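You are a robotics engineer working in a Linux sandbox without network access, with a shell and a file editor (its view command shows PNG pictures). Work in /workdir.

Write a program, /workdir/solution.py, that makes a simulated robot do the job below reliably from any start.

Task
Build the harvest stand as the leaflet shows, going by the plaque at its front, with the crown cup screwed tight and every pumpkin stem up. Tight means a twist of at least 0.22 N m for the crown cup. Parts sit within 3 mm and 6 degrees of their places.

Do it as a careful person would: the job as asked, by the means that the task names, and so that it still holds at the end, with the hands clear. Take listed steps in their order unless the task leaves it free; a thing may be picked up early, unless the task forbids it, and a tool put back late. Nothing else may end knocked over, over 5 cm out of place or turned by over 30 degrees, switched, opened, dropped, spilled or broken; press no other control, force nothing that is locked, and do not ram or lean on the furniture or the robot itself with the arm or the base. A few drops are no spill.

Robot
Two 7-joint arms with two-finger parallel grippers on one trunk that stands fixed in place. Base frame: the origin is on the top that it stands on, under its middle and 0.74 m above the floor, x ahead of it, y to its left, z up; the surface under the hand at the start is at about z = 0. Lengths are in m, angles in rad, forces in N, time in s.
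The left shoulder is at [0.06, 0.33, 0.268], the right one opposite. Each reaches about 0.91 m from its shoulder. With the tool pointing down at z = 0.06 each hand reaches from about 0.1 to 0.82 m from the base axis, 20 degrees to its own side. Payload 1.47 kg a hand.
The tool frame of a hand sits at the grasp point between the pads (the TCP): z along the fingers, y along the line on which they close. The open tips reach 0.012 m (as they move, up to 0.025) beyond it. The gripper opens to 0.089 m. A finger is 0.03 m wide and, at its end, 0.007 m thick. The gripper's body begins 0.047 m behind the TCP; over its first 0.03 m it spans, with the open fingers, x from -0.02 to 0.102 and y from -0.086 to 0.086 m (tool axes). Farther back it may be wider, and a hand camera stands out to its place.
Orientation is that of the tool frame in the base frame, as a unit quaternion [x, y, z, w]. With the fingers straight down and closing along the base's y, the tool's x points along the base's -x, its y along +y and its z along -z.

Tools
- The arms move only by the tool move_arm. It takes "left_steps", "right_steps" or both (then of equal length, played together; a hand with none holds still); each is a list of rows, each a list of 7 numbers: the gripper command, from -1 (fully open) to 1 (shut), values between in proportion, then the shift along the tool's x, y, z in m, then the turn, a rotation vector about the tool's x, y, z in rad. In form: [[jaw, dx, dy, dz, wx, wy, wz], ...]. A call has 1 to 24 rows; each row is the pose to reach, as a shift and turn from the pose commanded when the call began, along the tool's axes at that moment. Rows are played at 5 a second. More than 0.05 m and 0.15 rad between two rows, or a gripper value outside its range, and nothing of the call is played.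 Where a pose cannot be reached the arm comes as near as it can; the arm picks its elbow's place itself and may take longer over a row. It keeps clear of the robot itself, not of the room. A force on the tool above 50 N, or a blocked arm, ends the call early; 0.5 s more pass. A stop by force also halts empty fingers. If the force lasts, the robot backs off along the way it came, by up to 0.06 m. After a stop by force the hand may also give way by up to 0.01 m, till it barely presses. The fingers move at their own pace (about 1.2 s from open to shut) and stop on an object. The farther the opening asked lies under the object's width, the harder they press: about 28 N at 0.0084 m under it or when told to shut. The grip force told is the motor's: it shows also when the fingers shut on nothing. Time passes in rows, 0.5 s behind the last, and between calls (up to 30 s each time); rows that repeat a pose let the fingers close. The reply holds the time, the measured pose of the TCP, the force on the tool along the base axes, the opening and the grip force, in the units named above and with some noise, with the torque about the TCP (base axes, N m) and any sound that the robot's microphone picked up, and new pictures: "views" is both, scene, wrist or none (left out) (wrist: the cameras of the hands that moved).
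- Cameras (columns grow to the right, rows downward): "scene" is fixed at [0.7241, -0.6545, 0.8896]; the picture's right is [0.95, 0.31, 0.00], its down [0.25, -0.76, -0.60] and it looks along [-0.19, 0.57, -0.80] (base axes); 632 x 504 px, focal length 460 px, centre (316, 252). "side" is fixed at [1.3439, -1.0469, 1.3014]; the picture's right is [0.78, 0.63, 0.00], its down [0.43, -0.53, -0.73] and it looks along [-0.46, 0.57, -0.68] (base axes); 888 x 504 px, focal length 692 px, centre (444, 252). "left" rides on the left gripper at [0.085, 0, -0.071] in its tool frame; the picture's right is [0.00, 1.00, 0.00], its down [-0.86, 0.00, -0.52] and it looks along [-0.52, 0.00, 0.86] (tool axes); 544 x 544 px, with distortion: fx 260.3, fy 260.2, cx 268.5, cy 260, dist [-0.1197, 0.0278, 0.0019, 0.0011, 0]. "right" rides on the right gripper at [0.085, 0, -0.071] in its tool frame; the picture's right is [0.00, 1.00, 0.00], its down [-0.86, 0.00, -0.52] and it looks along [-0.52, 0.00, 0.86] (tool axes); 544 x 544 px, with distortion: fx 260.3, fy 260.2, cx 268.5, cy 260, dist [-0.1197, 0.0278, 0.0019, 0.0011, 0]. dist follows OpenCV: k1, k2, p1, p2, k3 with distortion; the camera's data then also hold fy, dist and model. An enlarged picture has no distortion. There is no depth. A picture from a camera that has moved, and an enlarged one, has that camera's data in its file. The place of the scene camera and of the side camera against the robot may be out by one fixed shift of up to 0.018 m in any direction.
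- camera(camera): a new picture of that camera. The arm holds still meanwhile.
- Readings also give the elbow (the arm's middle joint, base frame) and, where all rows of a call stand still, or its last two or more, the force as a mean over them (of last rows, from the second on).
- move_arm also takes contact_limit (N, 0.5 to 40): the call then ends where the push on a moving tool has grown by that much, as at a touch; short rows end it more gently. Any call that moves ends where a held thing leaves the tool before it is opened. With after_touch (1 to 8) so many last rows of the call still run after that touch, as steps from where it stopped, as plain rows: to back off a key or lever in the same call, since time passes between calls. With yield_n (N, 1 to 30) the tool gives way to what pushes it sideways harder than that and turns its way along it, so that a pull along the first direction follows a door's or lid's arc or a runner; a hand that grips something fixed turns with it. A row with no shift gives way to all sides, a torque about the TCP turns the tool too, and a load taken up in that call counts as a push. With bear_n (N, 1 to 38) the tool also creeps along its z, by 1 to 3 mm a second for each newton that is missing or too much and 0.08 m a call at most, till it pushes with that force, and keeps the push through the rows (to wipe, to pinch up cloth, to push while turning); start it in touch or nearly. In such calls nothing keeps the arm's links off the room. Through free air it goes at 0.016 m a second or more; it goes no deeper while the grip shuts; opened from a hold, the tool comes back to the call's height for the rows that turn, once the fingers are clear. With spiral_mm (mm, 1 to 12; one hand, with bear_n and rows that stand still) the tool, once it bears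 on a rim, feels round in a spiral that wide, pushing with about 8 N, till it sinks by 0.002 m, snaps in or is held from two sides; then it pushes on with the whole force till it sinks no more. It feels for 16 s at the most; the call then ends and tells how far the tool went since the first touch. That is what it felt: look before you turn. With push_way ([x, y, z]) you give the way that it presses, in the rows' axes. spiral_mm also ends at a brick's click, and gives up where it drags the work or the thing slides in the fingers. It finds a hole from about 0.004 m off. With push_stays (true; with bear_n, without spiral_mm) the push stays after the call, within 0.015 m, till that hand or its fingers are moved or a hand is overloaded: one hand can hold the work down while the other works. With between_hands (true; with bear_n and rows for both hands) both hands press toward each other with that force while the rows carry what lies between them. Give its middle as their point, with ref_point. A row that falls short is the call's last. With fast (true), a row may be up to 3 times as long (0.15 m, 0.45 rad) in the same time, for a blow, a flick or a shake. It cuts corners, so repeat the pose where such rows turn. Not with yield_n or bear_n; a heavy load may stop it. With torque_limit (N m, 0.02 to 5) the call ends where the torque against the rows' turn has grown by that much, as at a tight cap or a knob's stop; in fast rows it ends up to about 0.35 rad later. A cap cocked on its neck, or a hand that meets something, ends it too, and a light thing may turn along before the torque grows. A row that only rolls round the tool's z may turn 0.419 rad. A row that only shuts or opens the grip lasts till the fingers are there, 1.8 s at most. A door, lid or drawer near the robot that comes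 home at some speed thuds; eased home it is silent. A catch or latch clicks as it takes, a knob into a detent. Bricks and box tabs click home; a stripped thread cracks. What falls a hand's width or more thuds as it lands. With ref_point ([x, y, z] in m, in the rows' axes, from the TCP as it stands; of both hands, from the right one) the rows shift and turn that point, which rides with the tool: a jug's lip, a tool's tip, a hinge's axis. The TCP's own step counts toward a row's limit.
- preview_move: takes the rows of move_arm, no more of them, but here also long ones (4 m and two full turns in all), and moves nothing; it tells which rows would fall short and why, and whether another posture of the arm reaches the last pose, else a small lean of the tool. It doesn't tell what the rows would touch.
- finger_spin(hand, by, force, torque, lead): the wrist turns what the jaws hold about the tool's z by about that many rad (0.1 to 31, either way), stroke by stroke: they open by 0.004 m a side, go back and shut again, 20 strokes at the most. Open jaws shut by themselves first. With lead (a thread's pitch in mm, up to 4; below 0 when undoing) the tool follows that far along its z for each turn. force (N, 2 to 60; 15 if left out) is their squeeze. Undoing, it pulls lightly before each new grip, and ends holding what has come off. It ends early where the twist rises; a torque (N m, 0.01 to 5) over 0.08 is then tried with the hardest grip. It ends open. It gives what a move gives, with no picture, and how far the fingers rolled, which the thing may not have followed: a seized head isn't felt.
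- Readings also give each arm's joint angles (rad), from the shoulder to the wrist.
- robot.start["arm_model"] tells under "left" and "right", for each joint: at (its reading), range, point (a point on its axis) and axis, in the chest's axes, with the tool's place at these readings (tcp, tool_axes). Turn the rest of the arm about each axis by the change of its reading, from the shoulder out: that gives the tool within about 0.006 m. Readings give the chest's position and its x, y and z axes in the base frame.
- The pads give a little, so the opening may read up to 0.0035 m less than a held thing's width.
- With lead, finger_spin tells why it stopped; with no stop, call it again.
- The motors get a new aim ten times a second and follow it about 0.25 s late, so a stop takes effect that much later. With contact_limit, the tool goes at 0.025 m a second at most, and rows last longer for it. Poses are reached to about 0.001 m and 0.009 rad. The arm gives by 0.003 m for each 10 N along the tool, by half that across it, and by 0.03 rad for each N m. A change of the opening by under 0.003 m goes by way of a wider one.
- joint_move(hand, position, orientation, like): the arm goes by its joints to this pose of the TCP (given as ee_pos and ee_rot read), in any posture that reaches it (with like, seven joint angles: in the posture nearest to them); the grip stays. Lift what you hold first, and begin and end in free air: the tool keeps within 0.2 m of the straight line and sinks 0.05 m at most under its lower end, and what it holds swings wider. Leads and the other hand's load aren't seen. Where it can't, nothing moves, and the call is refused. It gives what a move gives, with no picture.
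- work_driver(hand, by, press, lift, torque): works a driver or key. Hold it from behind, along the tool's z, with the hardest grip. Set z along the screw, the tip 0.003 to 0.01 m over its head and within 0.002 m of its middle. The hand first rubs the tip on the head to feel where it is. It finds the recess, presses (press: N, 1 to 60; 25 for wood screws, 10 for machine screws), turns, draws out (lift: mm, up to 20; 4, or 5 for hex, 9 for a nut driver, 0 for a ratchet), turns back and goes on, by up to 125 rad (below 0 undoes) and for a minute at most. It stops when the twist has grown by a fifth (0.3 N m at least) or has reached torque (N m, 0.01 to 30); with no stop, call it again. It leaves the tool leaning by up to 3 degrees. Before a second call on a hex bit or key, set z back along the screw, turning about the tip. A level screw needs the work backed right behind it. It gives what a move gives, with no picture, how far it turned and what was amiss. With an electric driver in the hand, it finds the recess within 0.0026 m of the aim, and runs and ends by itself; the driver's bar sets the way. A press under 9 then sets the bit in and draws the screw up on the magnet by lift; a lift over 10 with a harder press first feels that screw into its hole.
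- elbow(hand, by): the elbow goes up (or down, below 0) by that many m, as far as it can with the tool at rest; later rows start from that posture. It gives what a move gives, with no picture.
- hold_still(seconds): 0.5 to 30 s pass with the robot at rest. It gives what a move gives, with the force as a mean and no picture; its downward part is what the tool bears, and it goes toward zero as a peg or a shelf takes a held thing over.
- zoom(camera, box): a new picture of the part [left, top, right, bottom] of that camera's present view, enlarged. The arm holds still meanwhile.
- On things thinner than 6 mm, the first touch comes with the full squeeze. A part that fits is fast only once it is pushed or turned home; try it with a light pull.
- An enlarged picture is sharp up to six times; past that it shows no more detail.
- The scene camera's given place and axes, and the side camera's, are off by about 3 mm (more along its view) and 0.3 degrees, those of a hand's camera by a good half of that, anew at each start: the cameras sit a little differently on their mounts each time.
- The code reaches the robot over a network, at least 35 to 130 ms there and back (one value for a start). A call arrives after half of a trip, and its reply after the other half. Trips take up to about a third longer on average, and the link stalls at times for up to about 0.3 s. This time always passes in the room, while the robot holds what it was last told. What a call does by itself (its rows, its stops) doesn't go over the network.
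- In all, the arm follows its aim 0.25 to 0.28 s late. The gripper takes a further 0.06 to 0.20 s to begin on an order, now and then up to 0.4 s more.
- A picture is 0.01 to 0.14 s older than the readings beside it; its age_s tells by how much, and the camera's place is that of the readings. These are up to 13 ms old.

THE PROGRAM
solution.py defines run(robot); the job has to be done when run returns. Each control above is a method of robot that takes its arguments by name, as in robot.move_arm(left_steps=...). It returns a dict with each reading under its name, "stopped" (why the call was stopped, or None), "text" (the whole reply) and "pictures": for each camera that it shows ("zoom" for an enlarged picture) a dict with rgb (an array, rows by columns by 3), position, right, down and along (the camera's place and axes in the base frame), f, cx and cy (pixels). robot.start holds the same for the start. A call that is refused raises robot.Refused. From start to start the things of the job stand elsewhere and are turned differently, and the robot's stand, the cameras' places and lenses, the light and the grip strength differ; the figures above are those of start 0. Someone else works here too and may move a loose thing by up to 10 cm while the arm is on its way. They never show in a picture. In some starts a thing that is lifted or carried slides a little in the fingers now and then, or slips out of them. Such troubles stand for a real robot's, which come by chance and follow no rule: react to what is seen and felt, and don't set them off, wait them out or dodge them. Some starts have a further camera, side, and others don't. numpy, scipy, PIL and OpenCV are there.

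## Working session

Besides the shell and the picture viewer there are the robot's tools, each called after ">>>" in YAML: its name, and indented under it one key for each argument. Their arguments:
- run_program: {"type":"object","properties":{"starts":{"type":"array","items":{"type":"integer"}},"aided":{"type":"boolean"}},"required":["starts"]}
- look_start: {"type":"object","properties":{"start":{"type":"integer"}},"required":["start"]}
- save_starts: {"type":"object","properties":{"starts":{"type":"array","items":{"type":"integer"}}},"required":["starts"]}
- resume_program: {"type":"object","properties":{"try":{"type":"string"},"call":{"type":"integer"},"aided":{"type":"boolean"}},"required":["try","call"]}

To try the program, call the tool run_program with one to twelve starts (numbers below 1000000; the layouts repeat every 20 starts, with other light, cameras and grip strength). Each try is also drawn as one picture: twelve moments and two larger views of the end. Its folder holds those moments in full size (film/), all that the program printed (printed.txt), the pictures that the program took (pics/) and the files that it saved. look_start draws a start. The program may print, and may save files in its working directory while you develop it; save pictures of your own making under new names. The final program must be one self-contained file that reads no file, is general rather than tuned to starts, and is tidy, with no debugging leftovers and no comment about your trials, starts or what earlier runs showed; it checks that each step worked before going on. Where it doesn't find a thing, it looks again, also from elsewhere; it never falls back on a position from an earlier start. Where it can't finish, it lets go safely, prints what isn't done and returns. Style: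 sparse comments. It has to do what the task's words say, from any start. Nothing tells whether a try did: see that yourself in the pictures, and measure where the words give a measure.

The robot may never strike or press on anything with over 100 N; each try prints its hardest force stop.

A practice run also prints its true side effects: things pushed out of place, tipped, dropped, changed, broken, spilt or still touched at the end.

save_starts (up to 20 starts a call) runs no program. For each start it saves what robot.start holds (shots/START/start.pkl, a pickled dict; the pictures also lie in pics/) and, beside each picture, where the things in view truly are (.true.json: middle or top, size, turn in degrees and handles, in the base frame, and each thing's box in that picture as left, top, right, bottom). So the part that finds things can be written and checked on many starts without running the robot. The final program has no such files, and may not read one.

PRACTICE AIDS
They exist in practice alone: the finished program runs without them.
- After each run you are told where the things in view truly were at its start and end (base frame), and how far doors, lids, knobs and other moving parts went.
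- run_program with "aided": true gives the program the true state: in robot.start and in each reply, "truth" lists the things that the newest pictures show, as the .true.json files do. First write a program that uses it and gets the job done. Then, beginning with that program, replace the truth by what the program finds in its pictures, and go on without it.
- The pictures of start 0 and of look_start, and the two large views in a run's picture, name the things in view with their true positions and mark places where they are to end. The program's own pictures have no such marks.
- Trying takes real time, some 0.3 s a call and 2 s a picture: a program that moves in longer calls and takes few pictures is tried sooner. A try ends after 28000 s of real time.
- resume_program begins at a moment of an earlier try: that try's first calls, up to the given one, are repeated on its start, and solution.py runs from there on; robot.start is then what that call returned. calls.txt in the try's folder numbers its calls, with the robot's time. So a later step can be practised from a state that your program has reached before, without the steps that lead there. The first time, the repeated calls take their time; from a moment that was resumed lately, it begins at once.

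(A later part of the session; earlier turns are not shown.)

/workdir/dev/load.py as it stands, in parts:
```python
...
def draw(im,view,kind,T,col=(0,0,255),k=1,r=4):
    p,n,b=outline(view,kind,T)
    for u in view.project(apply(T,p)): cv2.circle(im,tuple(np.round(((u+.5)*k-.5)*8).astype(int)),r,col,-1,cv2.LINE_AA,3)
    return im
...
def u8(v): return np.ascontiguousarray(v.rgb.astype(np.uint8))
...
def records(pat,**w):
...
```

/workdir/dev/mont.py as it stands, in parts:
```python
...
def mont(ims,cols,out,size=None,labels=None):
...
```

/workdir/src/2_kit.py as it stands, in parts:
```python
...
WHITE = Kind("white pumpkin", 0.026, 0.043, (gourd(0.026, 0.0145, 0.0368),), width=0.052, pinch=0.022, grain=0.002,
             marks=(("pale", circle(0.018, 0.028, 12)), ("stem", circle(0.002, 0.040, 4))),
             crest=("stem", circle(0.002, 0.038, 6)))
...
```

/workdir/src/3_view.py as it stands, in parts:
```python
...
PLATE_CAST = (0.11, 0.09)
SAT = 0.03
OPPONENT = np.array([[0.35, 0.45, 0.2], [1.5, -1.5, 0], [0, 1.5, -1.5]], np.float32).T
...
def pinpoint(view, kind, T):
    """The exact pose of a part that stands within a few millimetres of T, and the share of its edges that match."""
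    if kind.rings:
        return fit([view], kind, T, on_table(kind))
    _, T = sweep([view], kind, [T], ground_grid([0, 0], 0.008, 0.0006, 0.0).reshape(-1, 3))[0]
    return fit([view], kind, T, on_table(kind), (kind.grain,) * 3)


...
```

```bash
cd /workdir && cat src/6_bench.py
```

```text
# ---------------------------------------------------------------- the bench

MOUNT_SPREAD = np.array([0.003, 0.003, 0.004, 0.004, 0.004, 0.004])
NARROWING = (0.006, 0.004, 0.003, 0.002, 0.001, 0.0006, 0.0004)
POST_END = lathe((0.03, 0.16), (0.03, 0.215))


def dbg(*a):  #DBG
    print(len(globals().get("LOG", [])) - 1, *[np.round(x, 2).tolist() if isinstance(x, (np.ndarray, float)) else x for x in a], file=open("dbg.txt", "a"))  #DBG
class Bench:
    """What stands where, and how to get about and look at it."""

    def __init__(self, robot):
        self.robot = robot
        readings = dict(robot.start)
        self.arms = [Arm(robot, readings, name) for name in ("left", "right")]
        self.parts = []
        self.base = None
        self.clutter = None
        self.held = None
        self.in_hand = None

    def loose(self, kind):
        return [part for part in self.parts if part.kind is kind and part.support is None]

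    def missing(self):
        return {kind: n - sum(part.kind is kind for part in self.parts) for kind, n in KIT.items()}

    def shift(self, part, T):
        """Notes a new pose for a part and for all that it carries."""
        change = T @ inverse(part.pose)
        part.pose = T
        for other in self.parts:
            if other.support is part:
                self.shift(other, change @ other.pose)

    def obstacles(self, without=None):
        return [c for part in self.parts if part not in (without, self.held) for c in part.cylinders()]

    def nearer_arm(self, point):
        return min(self.arms, key=lambda arm: abs(norm((point - arm.shoulder)[:2]) - 0.45))

    # ---- moving

    def park(self, arm, swing=0.55):
        bearing = arm.side * swing
        self.glide(arm, hand_pose(arm.shoulder * [1, 1, 0] + 0.39 * heading(bearing) + HIGH * UP, bearing))

    def travel(self, arm, T):
        """Takes the other arm out of the way and goes to T."""
        other = next(a for a in self.arms if a is not arm)
        crowded = min(norm((P[:3, 3] - other.shoulder)[:2]) for P in (T, arm.tool)) < 0.4
        swing = min(PI / 2, 1.7 + other.side * wrap(yaw_of(self.base.pose), 2 * PI / 3)) if crowded else 0.55
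        if other.side * other.bearing(other.tool[:3, 3]) < swing - 0.05 or other.tool[2, 3] < 0.3:
            self.park(other, swing)
        self.glide(arm, T)

    def glide(self, arm, T):
        """Goes up, across and down to T, over whatever stands in the way."""
        way = arm.crossing(arm.tool, T)
        heights = np.full(len(way), HIGH)
        if self.clutter:
            body = hand_points(max(arm.gap, arm.opening))
            if self.held:
                body = np.vstack([body, bounds(self.held.kind, self.in_hand)[::3], self.in_hand[:3, 3]])
            for k, P in enumerate(way):
                points = np.vstack([apply(P, body), arm.wrist(P)[0] + WRIST])
                tops = np.maximum(ceiling(points, self.obstacles(), 0.03), self.clutter.at(points))
                heights[k] = min((np.maximum(tops, 0.07) + 0.03 - points[:, 2]).max(), HIGH)
        heights = np.maximum(maximum_filter1d(heights, 2 * HOP + 1), np.linspace(arm.tool[2, 3], T[2, 3], len(way)))
        heights = np.minimum(np.maximum.accumulate(heights), np.maximum.accumulate(heights[::-1])[::-1])
        if heights[0] > arm.tool[2, 3] + 0.005:
            arm.move(raised(way[0], heights[0]))
        for P, height in zip(way[HOP::HOP], heights[HOP::HOP]):
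            arm.swing(raised(P, height))
        if heights[-1] > T[2, 3] + 0.002:
            arm.move(T)

    @staticmethod
    def viewpoint(arm, target, yaw, height, standoff):
        """An easy pose with the camera about standoff from the target in the direction yaw."""
        def place(turn, extra, tilt):
            eye = [target[0], target[1], height] + (standoff + extra) * heading(yaw + turn)
            return hand_pose(eye, yaw + turn, tilt) @ pose(-arm.camera[:3, 3])

        def cost(option):
            turn, extra, tilt = option
            return 3 * arm.strain(place(*option)) + abs(turn) + 5 * abs(extra) + tilt

        return place(*min(product(np.arange(-12, 13) * 0.25, (-0.04, 0, 0.05, 0.1, 0.15), (0, 0.2, 0.4)), key=cost))

    # ---- looking

    def look_at(self, arm, part, margin=0.01, points=None):
        view = arm.look(bounds(part.kind, part.pose, margin) if points is None else points)
        return self.hide_others(view, part)

    def hide_others(self, view, part):
        view.hiders = []
        for other in self.parts:
            if other is self.held:
                other.pose = view.tool @ self.in_hand
            if other is not part:
                view.hiders += [(x, y, r + 0.001, low + 0.002, high) for x, y, r, low, high in other.cylinders()
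                                if high > part.foot[2] + 0.008]
        return view

    def calibrate(self, arm):
        """Measures the hand camera's seat and colour cast, and the base, from three sides of the post."""
        bearing = arm.bearing(self.base.foot)
        self.travel(arm, hand_pose(self.base.foot + HIGH * UP, bearing - arm.side * 2.0))
        score, guess = find_rings(arm.look(), BASE, self.base.foot, 0.14, 0.0)
        if score < 0.4:
            return False
        views = []
        for turn in (2.0, 0.0, -2.0):
            arm.swing(hand_pose(guess[:3, 3] + 0.255 * UP, bearing - arm.side * turn))
            views += [arm.look(apply(guess, POST_END)), arm.look(bounds(BASE, guess))]
        results = []
        for third in range(3):
            for view in views:
                view.mount = np.eye(4)
            turned = guess @ upright(0, 0, 0, third * 2 * PI / 3)
            results.append((*fit(views, BASE, turned, on_table(BASE), NARROWING, MOUNT_SPREAD), views[0].mount))
        self.base.pose, match, mount = max(results, key=lambda result: result[1])
        dbg("calib", arm.name, score, np.array([r[1] for r in results]), self.base.foot * 1000, np.degrees(yaw_of(self.base.pose)), mount[:3, 3] * 1000, turn_of(mount) * 1000)  #DBG
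        if match < 0.6:
            return False
        plate = apply(self.base.pose, circle(0.04, BASE_TOP))
        colour = np.median([view.sample(view.project(plate)) for view in views[1::2]], (0, 1))
        arm.mount, arm.cast = mount, -np.diff(np.log(colour + 8))
        return True

    def spot_base(self, views):
        _, T = max((find_rings(view, BASE, [0.45, 0.0], 0.45, 0.0) for view in views), key=lambda found: found[0])
        return T

    def register(self, views, centre, reach):
        """Adds the parts that the pictures show and that are still missing."""
        missing = self.missing()
        found = [(score + (kind is DECK), kind, T) for kind in KIT if missing[kind]
                 for score, T in find_upright(views, kind, centre, reach) if score > 0.55]
        for score, kind, T in sorted(found, key=lambda f: -f[0]):
            free = all(norm((T[:3, 3] - p.foot)[:2]) > 0.8 * (kind.radius + p.kind.radius) for p in self.parts)
            if missing[kind] and free:
                missing[kind] -= 1
                self.parts.append(Part(kind, T))
                if self.clutter: dbg("   registered", kind.name, T[:3, 3] * 1000, score)  #DBG

    @staticmethod
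    def scan(arm):
        first = arm.look()
        arm.move(pose([-0.035, 0, 0]) @ arm.tool)
        return stereo_points(arm.look(), first)

    def beside_base(self, side):
        return self.base.foot + 0.31 * heading(yaw_of(self.base.pose) + side * PI / 2)

    def survey(self):
        """Finds the base, the parts on both sides of it, and whatever else stands about."""
        scene = View(self.robot.start["pictures"]["scene"])
        self.base = Part(BASE, self.spot_base([scene] + [arm.lens for arm in self.arms]))
        self.parts = [self.base]
        for arm in self.arms:
            self.glide(arm, raised(arm.tool, max(HIGH - arm.tool[2, 3], 0)))
        points = []
        for arm in self.arms:
            for _ in range(3):
                if self.calibrate(arm):
                    break
                self.travel(arm, self.viewpoint(arm, [0.45, 0.0], 0.0, 0.48, 0.1))
                self.base.pose = self.spot_base([arm.look(), View(arm.call("camera", camera="scene")["pictures"]["scene"])])
            else:
                raise Trouble("the base of the stand was not found")
            front = yaw_of(self.base.pose)
            self.travel(arm, self.viewpoint(arm, self.base.foot, front + arm.side * 0.6, 0.42, 0.1))
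            points.append(self.scan(arm))
            target, views = self.beside_base(arm.side), []
            for turn in (-1.0, 0.3):
                self.travel(arm, self.viewpoint(arm, target, front + arm.side * turn, 0.45, 0.1))
                views.append(arm.look(target + circle(0.22, 0.05)))
                points.append(self.scan(arm))
            self.register(views, target, 0.27)
        self.clutter = Clutter(np.vstack(points), self.parts)
        dbg("missing", [k.name for k, n in self.missing().items() if n])  #DBG

    def confirm_plaque(self, arm):
        """The rings and the square post single out a front; the dark plaque has to be there."""
        for turn in (0.0, 0.4, -0.4):
            self.travel(arm, self.viewpoint(arm, self.base.foot, yaw_of(self.base.pose) + turn, 0.33, 0.27))
            rim = BASE.radius * heading(np.linspace(-0.6, 0.6, 48))
            rim = apply(self.base.pose, rim + np.linspace(0.006, 0.018, 7)[:, None, None] * UP)
            view = arm.look(rim.reshape(-1, 3))
            shade = view.sample(view.project(rim))[..., 2]
            ratio = np.median(shade[:, 18:30]) / np.median(np.delete(shade, np.s_[12:36], 1))
            dbg("plaque", float(ratio))  #DBG
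            return

    def search(self, centre, turn=0.0):
        """Looks round centre from two sides and brings the list of loose parts up to date."""
        arm, views = self.nearer_arm(centre), []
        arm.opening = OPEN
        for yaw in arm.bearing(centre) + turn + np.array([-0.65, 0.65]):
            self.travel(arm, self.viewpoint(arm, centre, yaw, 0.38, 0.09))
            views.append(arm.look(centre * [1, 1, 0] + circle(0.18, 0.05)))
        for part in [p for kind in KIT for p in self.loose(kind) if norm((p.foot - centre)[:2]) < 0.15]:
            found = find_upright(views, part.kind, part.foot, 0.012, part.foot[2], 1)
            if found and found[0][0] > 0.45:
                part.pose = found[0][1]
            else:
                dbg("   gone", part.kind.name, part.foot * 1000, found)  #DBG
                self.parts.remove(part)
        self.register(views, centre, 0.18)

    def find(self, kind, last_seen=None):
        """A loose part of this kind, the nearest to the stand; if none is known it is looked for."""
        places = [] if last_seen is None else [last_seen]
        side = 1 if kind in (POT, PLUG, WHITE) else -1
        places += [self.beside_base(-side), self.base.foot, self.beside_base(side)]
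        for turn, centre in product((0.0, 1.3, -1.3), places):
            if not self.loose(kind):
                self.search(centre + abs(turn) * 0.07 * heading(yaw_of(self.base.pose) + turn), turn)
        if not self.loose(kind):
            raise GiveUp(f"no {kind.name} was found")
        return min(self.loose(kind), key=lambda part: norm(part.foot - self.base.foot))

    def find_stand(self, arm):
        """Finds the stand anew by the rings of its upper plate."""
        plate = next((p for p in self.parts if p.kind is DECK and p.support), self.base)
        for turn in (0.0, 0.9, -0.9):
            yaw = arm.bearing(plate.foot) + turn
            aside = 0.15 * (self.held in self.loose(DECK)) * heading(yaw + arm.side * PI / 2)
            self.travel(arm, hand_pose(self.base.foot + aside + HIGH * UP, yaw, 0.25))
            view = arm.look()
            score, T = find_rings(view, plate.kind, plate.foot, 0.13, plate.foot[2])
            T = upright(*T[:3, 3], nearest_yaw(plate.kind, T, plate.pose))
            before = self.base.pose
            self.shift(self.base, T @ inverse(plate.pose) @ before)
            T, match = fit([self.look_at(arm, plate)], plate.kind, T, on_table(plate.kind), NARROWING[:5])
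            dbg("   stand", score, match, T[:3, 3] * 1000)  #DBG
            self.shift(self.base, T @ inverse(plate.pose) @ self.base.pose if match > 0.5 else before)
            if match > 0.5:
                return
        raise Trouble("the stand was not found again")
```

```bash
cd /workdir && cat src/7_job.py; cat dev/mk.sh dev/hook.py dev/load.py dev/t.py dev/ed.py dev/rec.py
```

```text
# ---------------------------------------------------------------- the job

ATTEMPTS = 6
PITCH_MM = 1.25
TIGHTENING, PROOF = 0.45, 0.27      # N m: asked of the wrist, and then to be measured on the cup


@dataclass(eq=False)
class Step:
    """A place of the leaflet: seat is in the frame of the part under it, which is met entry above the seat."""
    kind: Kind
    under: "Step" = None
    seat: np.ndarray = None
    entry: float = 0.0
    part: Part = None

    @property
    def support(self):
        return self.under.part

    @property
    def goal(self):
        return self.support.pose @ pose(self.seat)


def leaflet(base):
    """The steps of the leaflet in their order; the rings are counted from the plaque."""
    def in_rings(kind, plate, first):
        return [Step(kind, plate, distance * heading(bearing) + plate.kind.floor * UP, plate.kind.ring_height)
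                for bearing, distance, _ in plate.kind.rings[first::2]]

    def inside(kind, holders):
        return [Step(kind, h, h.kind.floor * UP, h.kind.height - h.kind.floor) for h in holders]

    def on_post(kind, z):
        return [Step(kind, base, z * UP, (STUD_TOP if kind is CROWN else POST_TOP) - z)]

    pots, deck, crown = in_rings(POT, base, 1), on_post(DECK, 0.119), on_post(CROWN, 0.1925)
    cups = in_rings(CUP, deck[0], 1)
    return (pots + inside(PLUG, pots) + in_rings(WHITE, base, 0) + on_post(LONG, BASE_TOP) + deck
            + cups + inside(CANDLE, cups) + in_rings(ORANGE, deck[0], 0)
            + on_post(SHORT, 0.143) + crown + inside(ORANGE, crown))


class Builder(Bench):

    # ---- choosing a grip

    def awkwardness(self, arm, T, body, cylinders, rise):
        points = np.vstack([apply(T, body), arm.wrist(T)[0] + WRIST])
        tight = max(0.0, 0.02 - clearance(points, cylinders)) / 0.008
        buried = np.clip((self.clutter.at(points) - points[:, 2]).max() / 0.01, 0, 10)
        strain = max(arm.strain(T), arm.strain(raised(T, rise)))
        return tight ** 2 + buried + 2 * strain + 20 * (strain > 1)

    def best_yaw(self, arm, part, T, tilt, spare, rise):
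        """The cost and the hand's yaw for holding the part where it stands at T."""
        kind, foot = part.kind, T[:3, 3]
        body = hand_points(kind.width + spare)
        cylinders = [MAST] + [(*a.shoulder[:2], 0.065, 0.0, 0.34) for a in self.arms]
        cylinders += [c for c in self.obstacles(part)
                      if c[4] > foot[2] + 0.012 and (norm(c[:2] - foot[:2]) > 0.01 or c[2] < 0.012)]
        yaws = yaw_of(T) + np.arange(0, 2 * PI, PI / 2 if kind.is_square else PI / 18)
        return min((self.awkwardness(arm, grip_pose(kind, foot, yaw, tilt), body, cylinders, rise)
                    + 0.1 * abs(wrap(yaw - arm.bearing(foot))), yaw) for yaw in yaws)

    def plan(self, part, step):
        """The arm, its tilt and its yaws at both ends that suit a step best."""
        options = []
        for arm, tilt in product(self.arms, part.kind.tilts):
            pick_cost, pick_yaw = self.best_yaw(arm, part, part.pose, tilt, 0.022, 0.12)
            place_cost, place_yaw = self.best_yaw(arm, part, step.goal, tilt, 0.012, step.entry + 0.05)
            cost = pick_cost + place_cost + 2 * abs(tilt) + norm((part.foot - arm.shoulder)[:2])
            options.append((cost, arm, tilt, pick_yaw, place_yaw))
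        return min(options, key=lambda option: option[0])[1:]

    # ---- handling

    def check_grip(self, arm):
        kind = self.held.kind
        if not -0.008 < arm.gap - kind.width < 0.004:
            raise Trouble(f"the {kind.name} is not between the fingers")

    def measure_held(self, arm):
        """Measures how the part lies between the fingers."""
        kind = self.held.kind
        view = arm.look(bounds(kind, arm.tool @ self.in_hand, 0.016))
        self.check_grip(arm)
        T, match = find_held(view, kind, view.tool @ self.in_hand)
        change = inverse(view.tool @ self.in_hand) @ T  #DBG
        dbg("   held", change[:3, 3] * 1000, np.degrees(turn_of(change)), match, arm.gap * 1000)  #DBG
        self.in_hand = inverse(view.tool) @ T

    def pick(self, arm, part, yaw, tilt):
        kind = part.kind
        turn = yaw - yaw_of(part.pose)
        arm.opening = kind.width + 0.022
        hover = kind.height - kind.pinch + 0.028 + 0.012 * (kind is DECK)
        self.travel(arm, raised(grip_pose(kind, part.foot, yaw, tilt), hover + 0.06))
        if part.support is None:
            found = find_upright([self.look_at(arm, part, 0.03)], kind, part.foot, 0.015, part.foot[2], 1)
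            dbg("  far", found and found[0][0])  #DBG
            if not found or found[0][0] < 0.45:
                raise Trouble(f"the {kind.name} is not where it was")
            part.pose = upright(*found[0][1][:3, 3], nearest_yaw(kind, found[0][1], part.pose))
        arm.move(raised(grip_pose(kind, part.foot, yaw, tilt), hover))
        part.pose, match = pinpoint(self.look_at(arm, part, 0.014), kind, part.pose)
        dbg("  pick", part.foot * 1000, match)  #DBG
        if match < 0.4:
            raise Trouble(f"the {kind.name} does not stand as expected")
        if kind.is_square:
            yaw = yaw_of(part.pose) + turn
        grip = grip_pose(kind, part.foot, yaw, tilt)
        arm.move(raised(grip, hover), grip, contact_limit=5)
        arm.set_opening(kind.width - 0.014)
        dbg("   gap", arm.gap * 1000, float(arm.read("finger_force")), (inverse(grip) @ arm.tool)[:3, 3] * 1000, arm.read("ft_force"))  #DBG
        self.held, part.support = part, None
        self.in_hand = pose(apply(inverse(arm.tool), part.foot) * [1, 0, 1], turn_of(inverse(grip) @ upright(0, 0, 0, yaw)))
        self.check_grip(arm)
        arm.move(raised(arm.tool, 0.004), raised(arm.tool, 0.02))
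        self.measure_held(arm)

    def sight_support(self, arm, step):
        """Measures the part that is to carry the held one; tells whether it showed where it was."""
        support = step.support
        view = self.look_at(arm, support, points=apply(support.pose, POST_END) if step.kind in (DECK, SHORT, CROWN) else None)
        T, match = fit([view], support.kind, support.pose, on_table(support.kind) * [0.3, 0.3, 0, 0, 0, 0.05])
        dbg("   support", (apply(T, step.seat) - step.goal[:3, 3])[:2] * 1000, np.degrees(yaw_of(inverse(support.pose) @ T)), match, len(outline(view, support.kind, T)[0]))  #DBG
        if match > 0.5:
            self.shift(support, T)
        return match > 0.5

    def lower(self, arm, step, seated):
        """Lowers the held part to its seat, feeling for the bore where it goes over the post."""
        def above():
            return arm.tool[2, 3] - seated[2, 3]

        support, end = step.support, -0.001
        if support.kind in (POT, CROWN):
            lowest = apply(seated, hand_points(arm.gap))[:, 2].min()
            end = max(end, support.foot[2] + support.kind.height + 0.001 - lowest)
        heights = np.r_[np.arange(step.entry - 0.002, end + 0.003, -0.02), end + 0.003, end + 0.001, end, end]
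        on_post = step.kind.is_square or step.kind is CROWN
        arm.play([raised(seated, height) for height in heights], contact_limit=6 if on_post else 4)
        dbg("   down", (arm.tool - seated)[:3, 3] * 1000, arm.read("ft_force"))  #DBG
        deep_enough = 0.0095 if step.kind is CROWN else end + 0.004
        for _ in range(3 * on_post):
            self.check_grip(arm)
            if above() > deep_enough:
                arm.play([arm.tool] * 3, bear_n=8, spiral_mm=3, push_way=(-arm.tool[2, :3]).tolist())
                dbg("   spiral", (arm.tool - seated)[:3, 3] * 1000, LOG[-1][2]["stopped"])  #DBG
            if above() > deep_enough:
                arm.play([raised(arm.tool, height - above()) for height in heights[-4:]], contact_limit=6)
                dbg("   down", (arm.tool - seated)[:3, 3] * 1000, arm.read("ft_force"))  #DBG
        self.check_grip(arm)
        if above() > deep_enough:
            raise Trouble(f"the {step.kind.name} did not go down to its seat")
        if not on_post:
            arm.settle(raised(seated, above()), self.in_hand[:3, 3], 0.0006)

    def place(self, arm, step, yaw):
        part, kind = self.held, step.kind
        turn = upright(0, 0, 0, yaw - yaw_of(step.goal))

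        def aim(height):
            return raised(step.goal @ turn @ inverse(self.in_hand), height)

        def lookout():
            aside = 0.13 * (kind is DECK) * heading(yaw + arm.side * PI / 2)
            return pose(aside) @ aim(step.entry + (0.07 if kind is CROWN else 0.05))

        self.travel(arm, lookout())
        if not self.sight_support(arm, step):
            self.find_stand(arm)
            self.travel(arm, lookout())
            if not self.sight_support(arm, step) and not step.support.kind.rings:
                raise Trouble(f"the {step.support.kind.name} is not in its place")
        self.measure_held(arm)
        if kind.is_square:
            arm.move(aim(step.entry + 0.05), aim(step.entry + 0.02))
        arm.move(aim(step.entry + 0.003), contact_limit=4)
        self.measure_held(arm)
        arm.settle(aim(step.entry + 0.002), self.in_hand[:3, 3], 0.0004 if kind.is_square else 0.0008)
        self.lower(arm, step, aim(0.0))
        if kind is CROWN:
            self.screw(arm, step)
        self.release(arm)
        part.support, part.pose = step.support, step.goal

    def release(self, arm):
        kind = self.held.kind
        arm.set_opening(kind.width + 0.012)
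        self.held = None
        arm.move(raised(arm.tool, 0.02), raised(arm.tool, kind.height - kind.pinch + 0.06 + 0.06 * (kind is DECK)))

    def screw(self, arm, step):
        """Starts the crown cup on its thread, runs it down, and measures the twist that it then holds."""
        axis = step.goal
        arm.play([axis @ upright(0, 0, 0, -0.1 * k) @ inverse(axis) @ arm.tool for k in range(1, 13)], bear_n=4)
        dbg("   started", (arm.tool @ self.in_hand - axis)[:3, 3] * 1000, LOG[-1][2]["stopped"])  #DBG
        foot = np.r_[axis[:2, 3], axis[2, 3] + 0.007]
        arm.set_opening(CROWN.width + 0.012)
        for _ in range(8):
            arm.swing(grip_pose(CROWN, foot, arm.bearing(foot), 0.0))
            reply = arm.call("finger_spin", hand=arm.name, by=15, lead=PITCH_MM, torque=TIGHTENING)
            dbg("   spin", reply["stopped"], reply.get("fingers rolled"), (arm.tool @ self.in_hand - axis)[:3, 3] * 1000)  #DBG
            foot[2] = max(foot[2] - 0.003, axis[2, 3])
            if reply["stopped"] and self.twist(arm) >= PROOF:
                return
        raise GiveUp("the crown cup did not come tight")

    @staticmethod
    def twist(arm):
        """The twist that the crown cup bears in a grip light enough for a calm reading."""
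        arm.set_opening(CROWN.width - 0.006)
        twists = [0.0, 0.0]
        while len(twists) < 12 and min(twists[-2:]) < PROOF:
            arm.play([arm.tool @ upright(0, 0, 0, 0.02)])
            twists.append(arm.read("ft_torque")[2])
        dbg("   twist", np.array(twists), float(arm.read("finger_force")))  #DBG
        arm.set_opening(CROWN.width + 0.012)
        return min(twists[-2:])

    # ---- steps

    def misfit(self, arm, step, part):
        """How far a part that has just been let go stands from its place."""
        T, match = pinpoint(self.look_at(arm, part, 0.02), part.kind, part.pose)
        dbg("   check", (T - step.goal)[:2, 3] * 1000, np.degrees(yaw_of(inverse(step.goal) @ T)), match)  #DBG
        if match < 0.4:
            raise Trouble(f"the {part.kind.name} does not stand in its place")
        part.pose = T
        return norm((T - step.goal)[:2, 3])

    def recover(self, arm, part):
        """Rises clear after a trouble; a part that is not in the hand is forgotten, to be looked for anew."""
        arm.call("hold_still", seconds=1.0)
        if not self.held or abs(arm.gap - part.kind.width + 0.002) > 0.006:
            self.held = None
            self.parts.remove(part)
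            arm.set_opening(part.kind.width + 0.012)
        arm.play([raised(arm.tool, np.clip(HIGH - arm.tool[2, 3], 0, 0.1))])

    def install(self, step):
        part = None
        for attempt in range(ATTEMPTS):
            if not self.held:
                if part not in self.parts:
                    part = self.find(step.kind, part and part.foot)
                arm, tilt, pick_yaw, place_yaw = self.plan(part, step)
                dbg(step.kind.name, arm.name, "tilt", tilt, np.degrees(wrap(np.array([pick_yaw, place_yaw]))))  #DBG
            try:
                if not self.held:
                    self.pick(arm, part, pick_yaw, tilt)
                self.place(arm, step, place_yaw)
                if self.misfit(arm, step, part) < 0.0016 + 0.0002 * attempt or step.kind in (PLUG, LONG, DECK, SHORT, CROWN):
                    step.part = part
                    return
            except Trouble as trouble:
                print(f"{trouble}; trying again")
                dbg("TROUBLE", str(trouble))  #DBG
                if self.held:
                    part.pose = arm.tool @ self.in_hand
                self.recover(arm, part)
        raise GiveUp(f"the {step.kind.name} could not be set in its place")

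    def build(self):
        base = Step(BASE)
        steps = leaflet(base)
        self.survey()
        self.confirm_plaque(self.arms[-1])
        base.part = self.base
        for step in steps:
            self.install(step)
        for arm in self.arms:
            self.park(arm)


def run(robot):
    Builder(robot).build()
cd /workdir
if [ "$1" = final ]; then cat src/*.py | grep -v '#DBG' > solution.py; else cat src/*.py $@ dev/hook.py > solution.py; fi
python3 -c "import solution"


_run=run
def run(robot):
    import pickle,time,traceback
    log=[]
    def strip(r):
        r=dict(r);r['pictures']={c:{k:v for k,v in p.items() if k!='rgb'} for c,p in r.get('pictures',{}).items()};return r
    st=dict(robot.start)
    if 'left' not in st.get('pictures',{}) or 'right' not in st['pictures']:
        st.update(robot.hold_still(seconds=0.5));st['pictures']={c:robot.camera(camera=c)['pictures'][c] for c in('left','right','scene')}
    class W:
        start=st;Refused=robot.Refused
        def __getattr__(s,n):
            def f(**k):
                try:r=getattr(robot,n)(**k)
                except robot.Refused as e:
                    log.append((n,k,str(e)));raise
                log.append((n,k,strip(r)));return r
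            return f
    log.append(('start',{},strip(robot.start)))
    globals()['LOG']=log
    t=time.time();c=time.process_time()
    init=Builder.__init__
    def keep(s,r):
        init(s,r);globals()['B']=s
    Builder.__init__=keep
    try:_run(W())
    except Exception as e: traceback.print_exc(file=open('dbg.txt','a'));print(repr(e))
    finally:
        pickle.dump(dict(arms={a.name:(a.mount,a.cast) for a in B.arms},parts=[(p.kind.name,p.pose) for p in B.parts],clutter=B.clutter and B.clutter.heights),open('state.pkl','wb'))
        pickle.dump(log,open('log.pkl','wb'));print('real %.0f cpu %.0f'%(time.time()-t,time.process_time()-c))
import glob,pickle,json,sys,os,time
sys.path.insert(0,'/workdir/dev')
from mont import mont
for _f in sorted(glob.glob('/workdir/src/[0-9]*.py')): exec(compile(open(_f).read(),_f,'exec'))
def start(i): return pickle.load(open(f'/workdir/shots/{i}/start.pkl','rb'))
def truth(i):
    d={}
    for f in glob.glob(f'/workdir/shots/{i%20}/pics/*.true.json'):
        for t in json.load(open(f))['things']: d[(t['name'],tuple(t['centre']))]=t
    return list(d.values())
def runlog(d): return pickle.load(open(d+'/log.pkl','rb'))
def draw(im,view,kind,T,col=(0,0,255),k=1,r=4):
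    p,n,b=outline(view,kind,T)
    for u in view.project(apply(T,p)): cv2.circle(im,tuple(np.round(((u+.5)*k-.5)*8).astype(int)),r,col,-1,cv2.LINE_AA,3)
    return im
def replies(d):
    L=runlog(d);files=sorted(glob.glob(d+'/pics/*.png'),key=lambda f:int(os.path.basename(f).split('_')[0]))
    nums=sorted({int(os.path.basename(f).split('_')[0]) for f in files});k=0
    for n,a,r in L:
        if isinstance(r,dict) and r['pictures']:
            for c,p in r['pictures'].items(): p['file']=f'{d}/pics/{nums[k]:03d}_{c}.png' if k<len(nums) else None
            k+=1
    return L
def fill(r):
    r=dict(r);r['pictures']={c:dict(p,rgb=np.ascontiguousarray(cv2.imread(p['file'])[:,:,::-1])) for c,p in r['pictures'].items()};return r
class Run:
    def __init__(s,d):
        d=glob.glob(f'/workdir/runs/{d}')[0];s.L=replies(d);s.state=pickle.load(open(d+'/state.pkl','rb'));st=fill(s.L[0][2]);s.rd=dict(st)
        s.arms={h:Arm(type('R',(),{'start':st}),s.rd,h) for h in('left','right')}
        for h,a in s.arms.items():a.mount,a.cast=s.state['arms'][h]
    def view(s,i):
        for n,a,r in s.L[:i]:
            if isinstance(r,dict):s.rd.update(r)
        n,a,r=s.L[i];return View(list(fill(r)['pictures'].values())[0],s.arms.get(a['camera']))
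    def pics(s,a,b): return [i for i in range(a,min(b+1,len(s.L))) if s.L[i][0] in('zoom','camera')]
    def show(s,idx,cols=4,size=400): mont([u8(s.view(i)) for i in idx],cols,'/workdir/dev/z.jpg',size,idx)
NAMES={'thumb pot':POT,'thyme plug':PLUG,'baby pumpkin':WHITE,'long spacer':LONG,'short spacer':SHORT,'round deck':DECK,'candle cup':CUP,'beeswax candle':CANDLE,'stand base':BASE}
def parts(i):
    o=[(NAMES[t['name']],upright(*t['centre'][:2],t['foot_top_z'][0],np.radians(t['yaw']-90))) for t in truth(i)]
    D=[T for k,T in o if k is DECK][0]
    for k,x,y in((CANDLE,.505,.35),(ORANGE,.6,.135),(ORANGE,.6,.209),(ORANGE,.6,.282),(CROWN,.593,.363)): o.append((k,D@upright(x-.407,y-.225,0)))
    return o
def sview(s,c): return Arm(type('R',(),{'start':s}),s,c).lens if c in('left','right') else View(s['pictures'][c])
def unkeep(d):
    v=View.__new__(View);v.__dict__.update(d);v.rgb=v.rgb.astype(np.float32);return v
KINDS={k.name:k for k in [BASE,*KIT]}
def u8(v): return np.ascontiguousarray(v.rgb.astype(np.uint8))
np.set_printoptions(precision=2,suppress=True,linewidth=200)
def records(pat,**w):
    for d in sorted(glob.glob('/workdir/runs/'+pat)):
        if not os.path.exists(d+'/rec.pkl'):continue
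        R=Run(os.path.basename(d))
        for e in pickle.load(open(d+'/rec.pkl','rb')):
            if all(e[k] in (v if isinstance(v,tuple) else (v,)) for k,v in w.items()):
                e['view']=R.view(e['i']);e['view'].hiders=e['hiders'];e['run']=os.path.basename(d);e['R']=R
                c=[t for t in e['truth'] or [] if t['name'] in NAMES and NAMES[t['name']].name==e['kind']]
                e['true']=min(c,key=lambda t:norm(np.array(t['centre'])-e['T'][:3,3])) if c else None
                yield e
from load import *
import load
from collections import defaultdict
rng=np.random.default_rng(0);out=defaultdict(list)
for e in records('018_*'):
    t=e['true'];K=KINDS[e['kind']];v=e['view']
    if t['tilt']>3 or norm((t['centre']-e['T'][:3,3])[:2])>.02:continue
    foot=np.array(t['centre'])-[0,0,t['size'][2]/2]
    T0=upright(*foot,hand_angles(v.tool)[0])
    if e['fn']=='pinpoint':
        T0[2,3]=e['T'][2,3];P=T0@pose([*rng.uniform(-.005,.005,2),0])
    else:P=T0@pose([rng.uniform(-.003,.003),0,rng.uniform(-.003,.003)])
    for sat in (.02,.05,.1):
        load.SAT=sat;v.fields={}
        T,m=(pinpoint if e['fn']=='pinpoint' else find_held)(v,K,P)
        d=apply(inverse(T0)@T,K.height/2*UP)-K.height/2*UP
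        out[e['kind'],e['caller'],sat].append(np.r_[d*1000,m])
        if norm(d[:2])>.003 and sat==.05:print(e['run'],e['i'],e['kind'],e['caller'],d*1000,m)
for k in sorted(out):
    a=np.array(out[k]);print(k,len(a),np.median(a,0),a.std(0),'max',np.abs(a[:,:3]).max(0),a[:,3].min().round(2))
def sub(f,*pairs):
    f='/workdir/'+f;s=open(f).read()
    for a,b in zip(pairs[::2],pairs[1::2]):
        assert s.count(a)==1,(s.count(a),a)
        s=s.replace(a,b)
    open(f,'w').write(s)
def between(f,a,b,new):
    f='/workdir/'+f;s=open(f).read();assert s.count(a)==1,(s.count(a),a)
    i=s.index(a);j=s.index(b,i+1) if b else len(s)
    open(f,'w').write(s[:i]+new+s[j:])
# replays tries with their own code and records the calls of the part finders -> rec.pkl in the try's folder
from fake import *
for d in [d for a in sys.argv[1:] for d in sorted(glob.glob('/workdir/runs/'+a))]:
    import types
    m=types.ModuleType('sol');sys.modules['sol']=m;g=m.__dict__
    exec(open(d+'/solution.py').read().split('_run=run')[0],g)
    rp=Replay(d);out=[];g['dbg']=lambda *a:None;g['print']=lambda *a:None
    class LG:
        def __getitem__(s,i): return rp.L[rp.i-1]
    g['LOG']=LG()
    b=g['Builder'](rp)
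    def wrap_(name):
        f=g[name]
        def w(view,kind,T,*a,**k):
            r=f(view,kind,T,*a,**k)
            out.append(dict(i=rp.i-1,fn=name,caller=sys._getframe(1).f_code.co_name,kind=kind.name,T=T,res=r,hiders=view.hiders,parts=[(p.kind.name,p.pose,p.support is not None) for p in b.parts],truth=rp.L[rp.i-1][2].get('truth')));return r
        g[name]=w
    wrap_('find_held');wrap_('pinpoint')
    try:b.build()
    except BaseException as e:print(d,repr(e),rp.i,len(rp.L))
    pickle.dump(out,open(d+'/rec.pkl','wb'))
```

```bash
cd /workdir/dev && cat fake.py mont.py && sed -i 's/^SAT = 0.03/SAT = 0.02/' ../src/3_view.py && cat > t2.py <<'E'
from load import *
ims=[];lab=[]
for e in records('018_*',kind='white pumpkin',caller='misfit'):
    t=e['true'];v=e['view'];foot=np.array(t['centre'])-[0,0,t['size'][2]/2]
    T,m=pinpoint(v,WHITE,e['T'])
    print(e['run'],e['i'],(foot-e['T'][:3,3])*1000,(T[:3,3]-foot)*1000,m,t['tilt'])
    im=u8(v);draw(im,v,WHITE,T,(255,0,0));ims.append(im);lab.append(e['run'][4:]+' %d'%e['i'])
mont(ims[:12],4,'/workdir/dev/z.jpg',400,lab)
E
python3 t2.py
```

```text
# replays a logged try offline
from load import *
class Diverged(BaseException): pass
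class Replay:
    class Refused(Exception): pass
    def __init__(s,d,stop=None):
        s.L=replies(d);s.start=fill(s.L[0][2]);s.i=1;s.stop=stop or len(s.L)
        import load;load.LOG=s.log=[0]
    def __getattr__(s,n):
        def f(**k):
            if s.i>=s.stop or s.L[s.i][0]!=n: raise Diverged(s.i,n)
            r=s.L[s.i][2];s.i+=1;s.log.append(0)
            if isinstance(r,str): raise s.Refused(r)
            return fill(r)
        return f
import sys,pickle,cv2,numpy as np
def mont(ims,cols,out,size=None,labels=None):
    o=[]
    for i,a in enumerate(ims):
        a=np.ascontiguousarray(a[:,:,::-1]) if a.ndim==3 else cv2.cvtColor(a,cv2.COLOR_GRAY2BGR)
        if size:
            k=size/max(a.shape[:2]);a=cv2.resize(a,None,fx=k,fy=k,interpolation=cv2.INTER_AREA if k<1 else cv2.INTER_CUBIC)
        cv2.putText(a,str(labels[i] if labels else i),(4,16),0,.5,(0,255,0),1)
        o.append(a)
    H=max(a.shape[0] for a in o);W=max(a.shape[1] for a in o)
    o=[cv2.copyMakeBorder(a,0,H-a.shape[0],0,W-a.shape[1],0) for a in o]
    while len(o)%cols:o.append(o[0]*0)
    cv2.imwrite(out,np.vstack([np.hstack(o[i:i+cols]) for i in range(0,len(o),cols)]))
if __name__=='__main__':
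    L=pickle.load(open(sys.argv[1]+'/log.pkl','rb'))
    idx=list(eval(sys.argv[2]))
    mont([L[i]['rgb'] for i in idx],int(sys.argv[3]),'dev/z.jpg',int(sys.argv[4]) if len(sys.argv)>4 else None,[f"{i} {L[i]['tag']}" for i in idx])
018_start1 234 [-4.02  5.74  0.5 ] [-0.57 -0.51 -0.5 ] 0.7009834051132202 3
018_start1 262 [-3.01 -2.97 -0.5 ] [6.86 6.53 0.5 ] 0.7860507965087891 0
018_start1 283 [-7.91 -7.54  2.5 ] [11.75 13.88 -2.5 ] 0.7984205484390259 19
018_start10 228 [-5.59  0.64  0.5 ] [-0.41 -0.89 -0.5 ] 0.7112528681755066 2
018_start10 250 [-11.38   0.94   2.5 ] [16.09 -1.56 -2.5 ] 0.6011006236076355 21
018_start10 271 [-43.41  -1.95   2.5 ] [48.67  2.11 -2.5 ] 0.7696148753166199 21
018_start10 314 [-1.47 -1.09  1.5 ] [ 5.95  1.35 -1.5 ] 0.8510348200798035 11
018_start6 234 [-7.53  0.17  0.5 ] [-0.24 -0.71 -0.5 ] 0.7273148894309998 4
018_start6 259 [-11.62  -0.5    2.5 ] [14.12 -0.52 -2.5 ] 0.5720027685165405 21
018_start6 281 [-4.91 -8.64  1.5 ] [ 5.49 10.43 -1.5 ] 0.5459276437759399 14
018_start6 329 [-7.88 -0.27  0.5 ] [ 0.52 -0.48 -0.5 ] 0.8040731549263 3
018_start7 224 [-6.32 -1.3   0.5 ] [ 8.14  1.96 -0.5 ] 0.5909199714660645 3
018_start7 244 [-10.55  -2.13   2.5 ] [12.6   2.31 -2.5 ] 0.656254768371582 20
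018_start7 264 [-14.63  -1.15   3.5 ] [19.79  1.75 -3.5 ] 0.8837106227874756 36
018_start7 284 [-45.27  -3.09   1.5 ] [53.44  3.16 -1.5 ] 0.7914992570877075 12
018_start7 315 [-0.33 -0.25 -0.5 ] [5.83 0.92 0.5 ] 0.8163901567459106 0
018_start9 234 [-5.09 -1.79 -0.5 ] [-0.15  0.08  0.5 ] 0.7777917385101318 0
018_start9 256 [-11.79  -0.67   2.5 ] [17.45  0.11 -2.5 ] 0.7837074995040894 23
018_start9 276 [-41.53  -2.65   2.5 ] [49.42  2.23 -2.5 ] 0.7616766691207886 22
```

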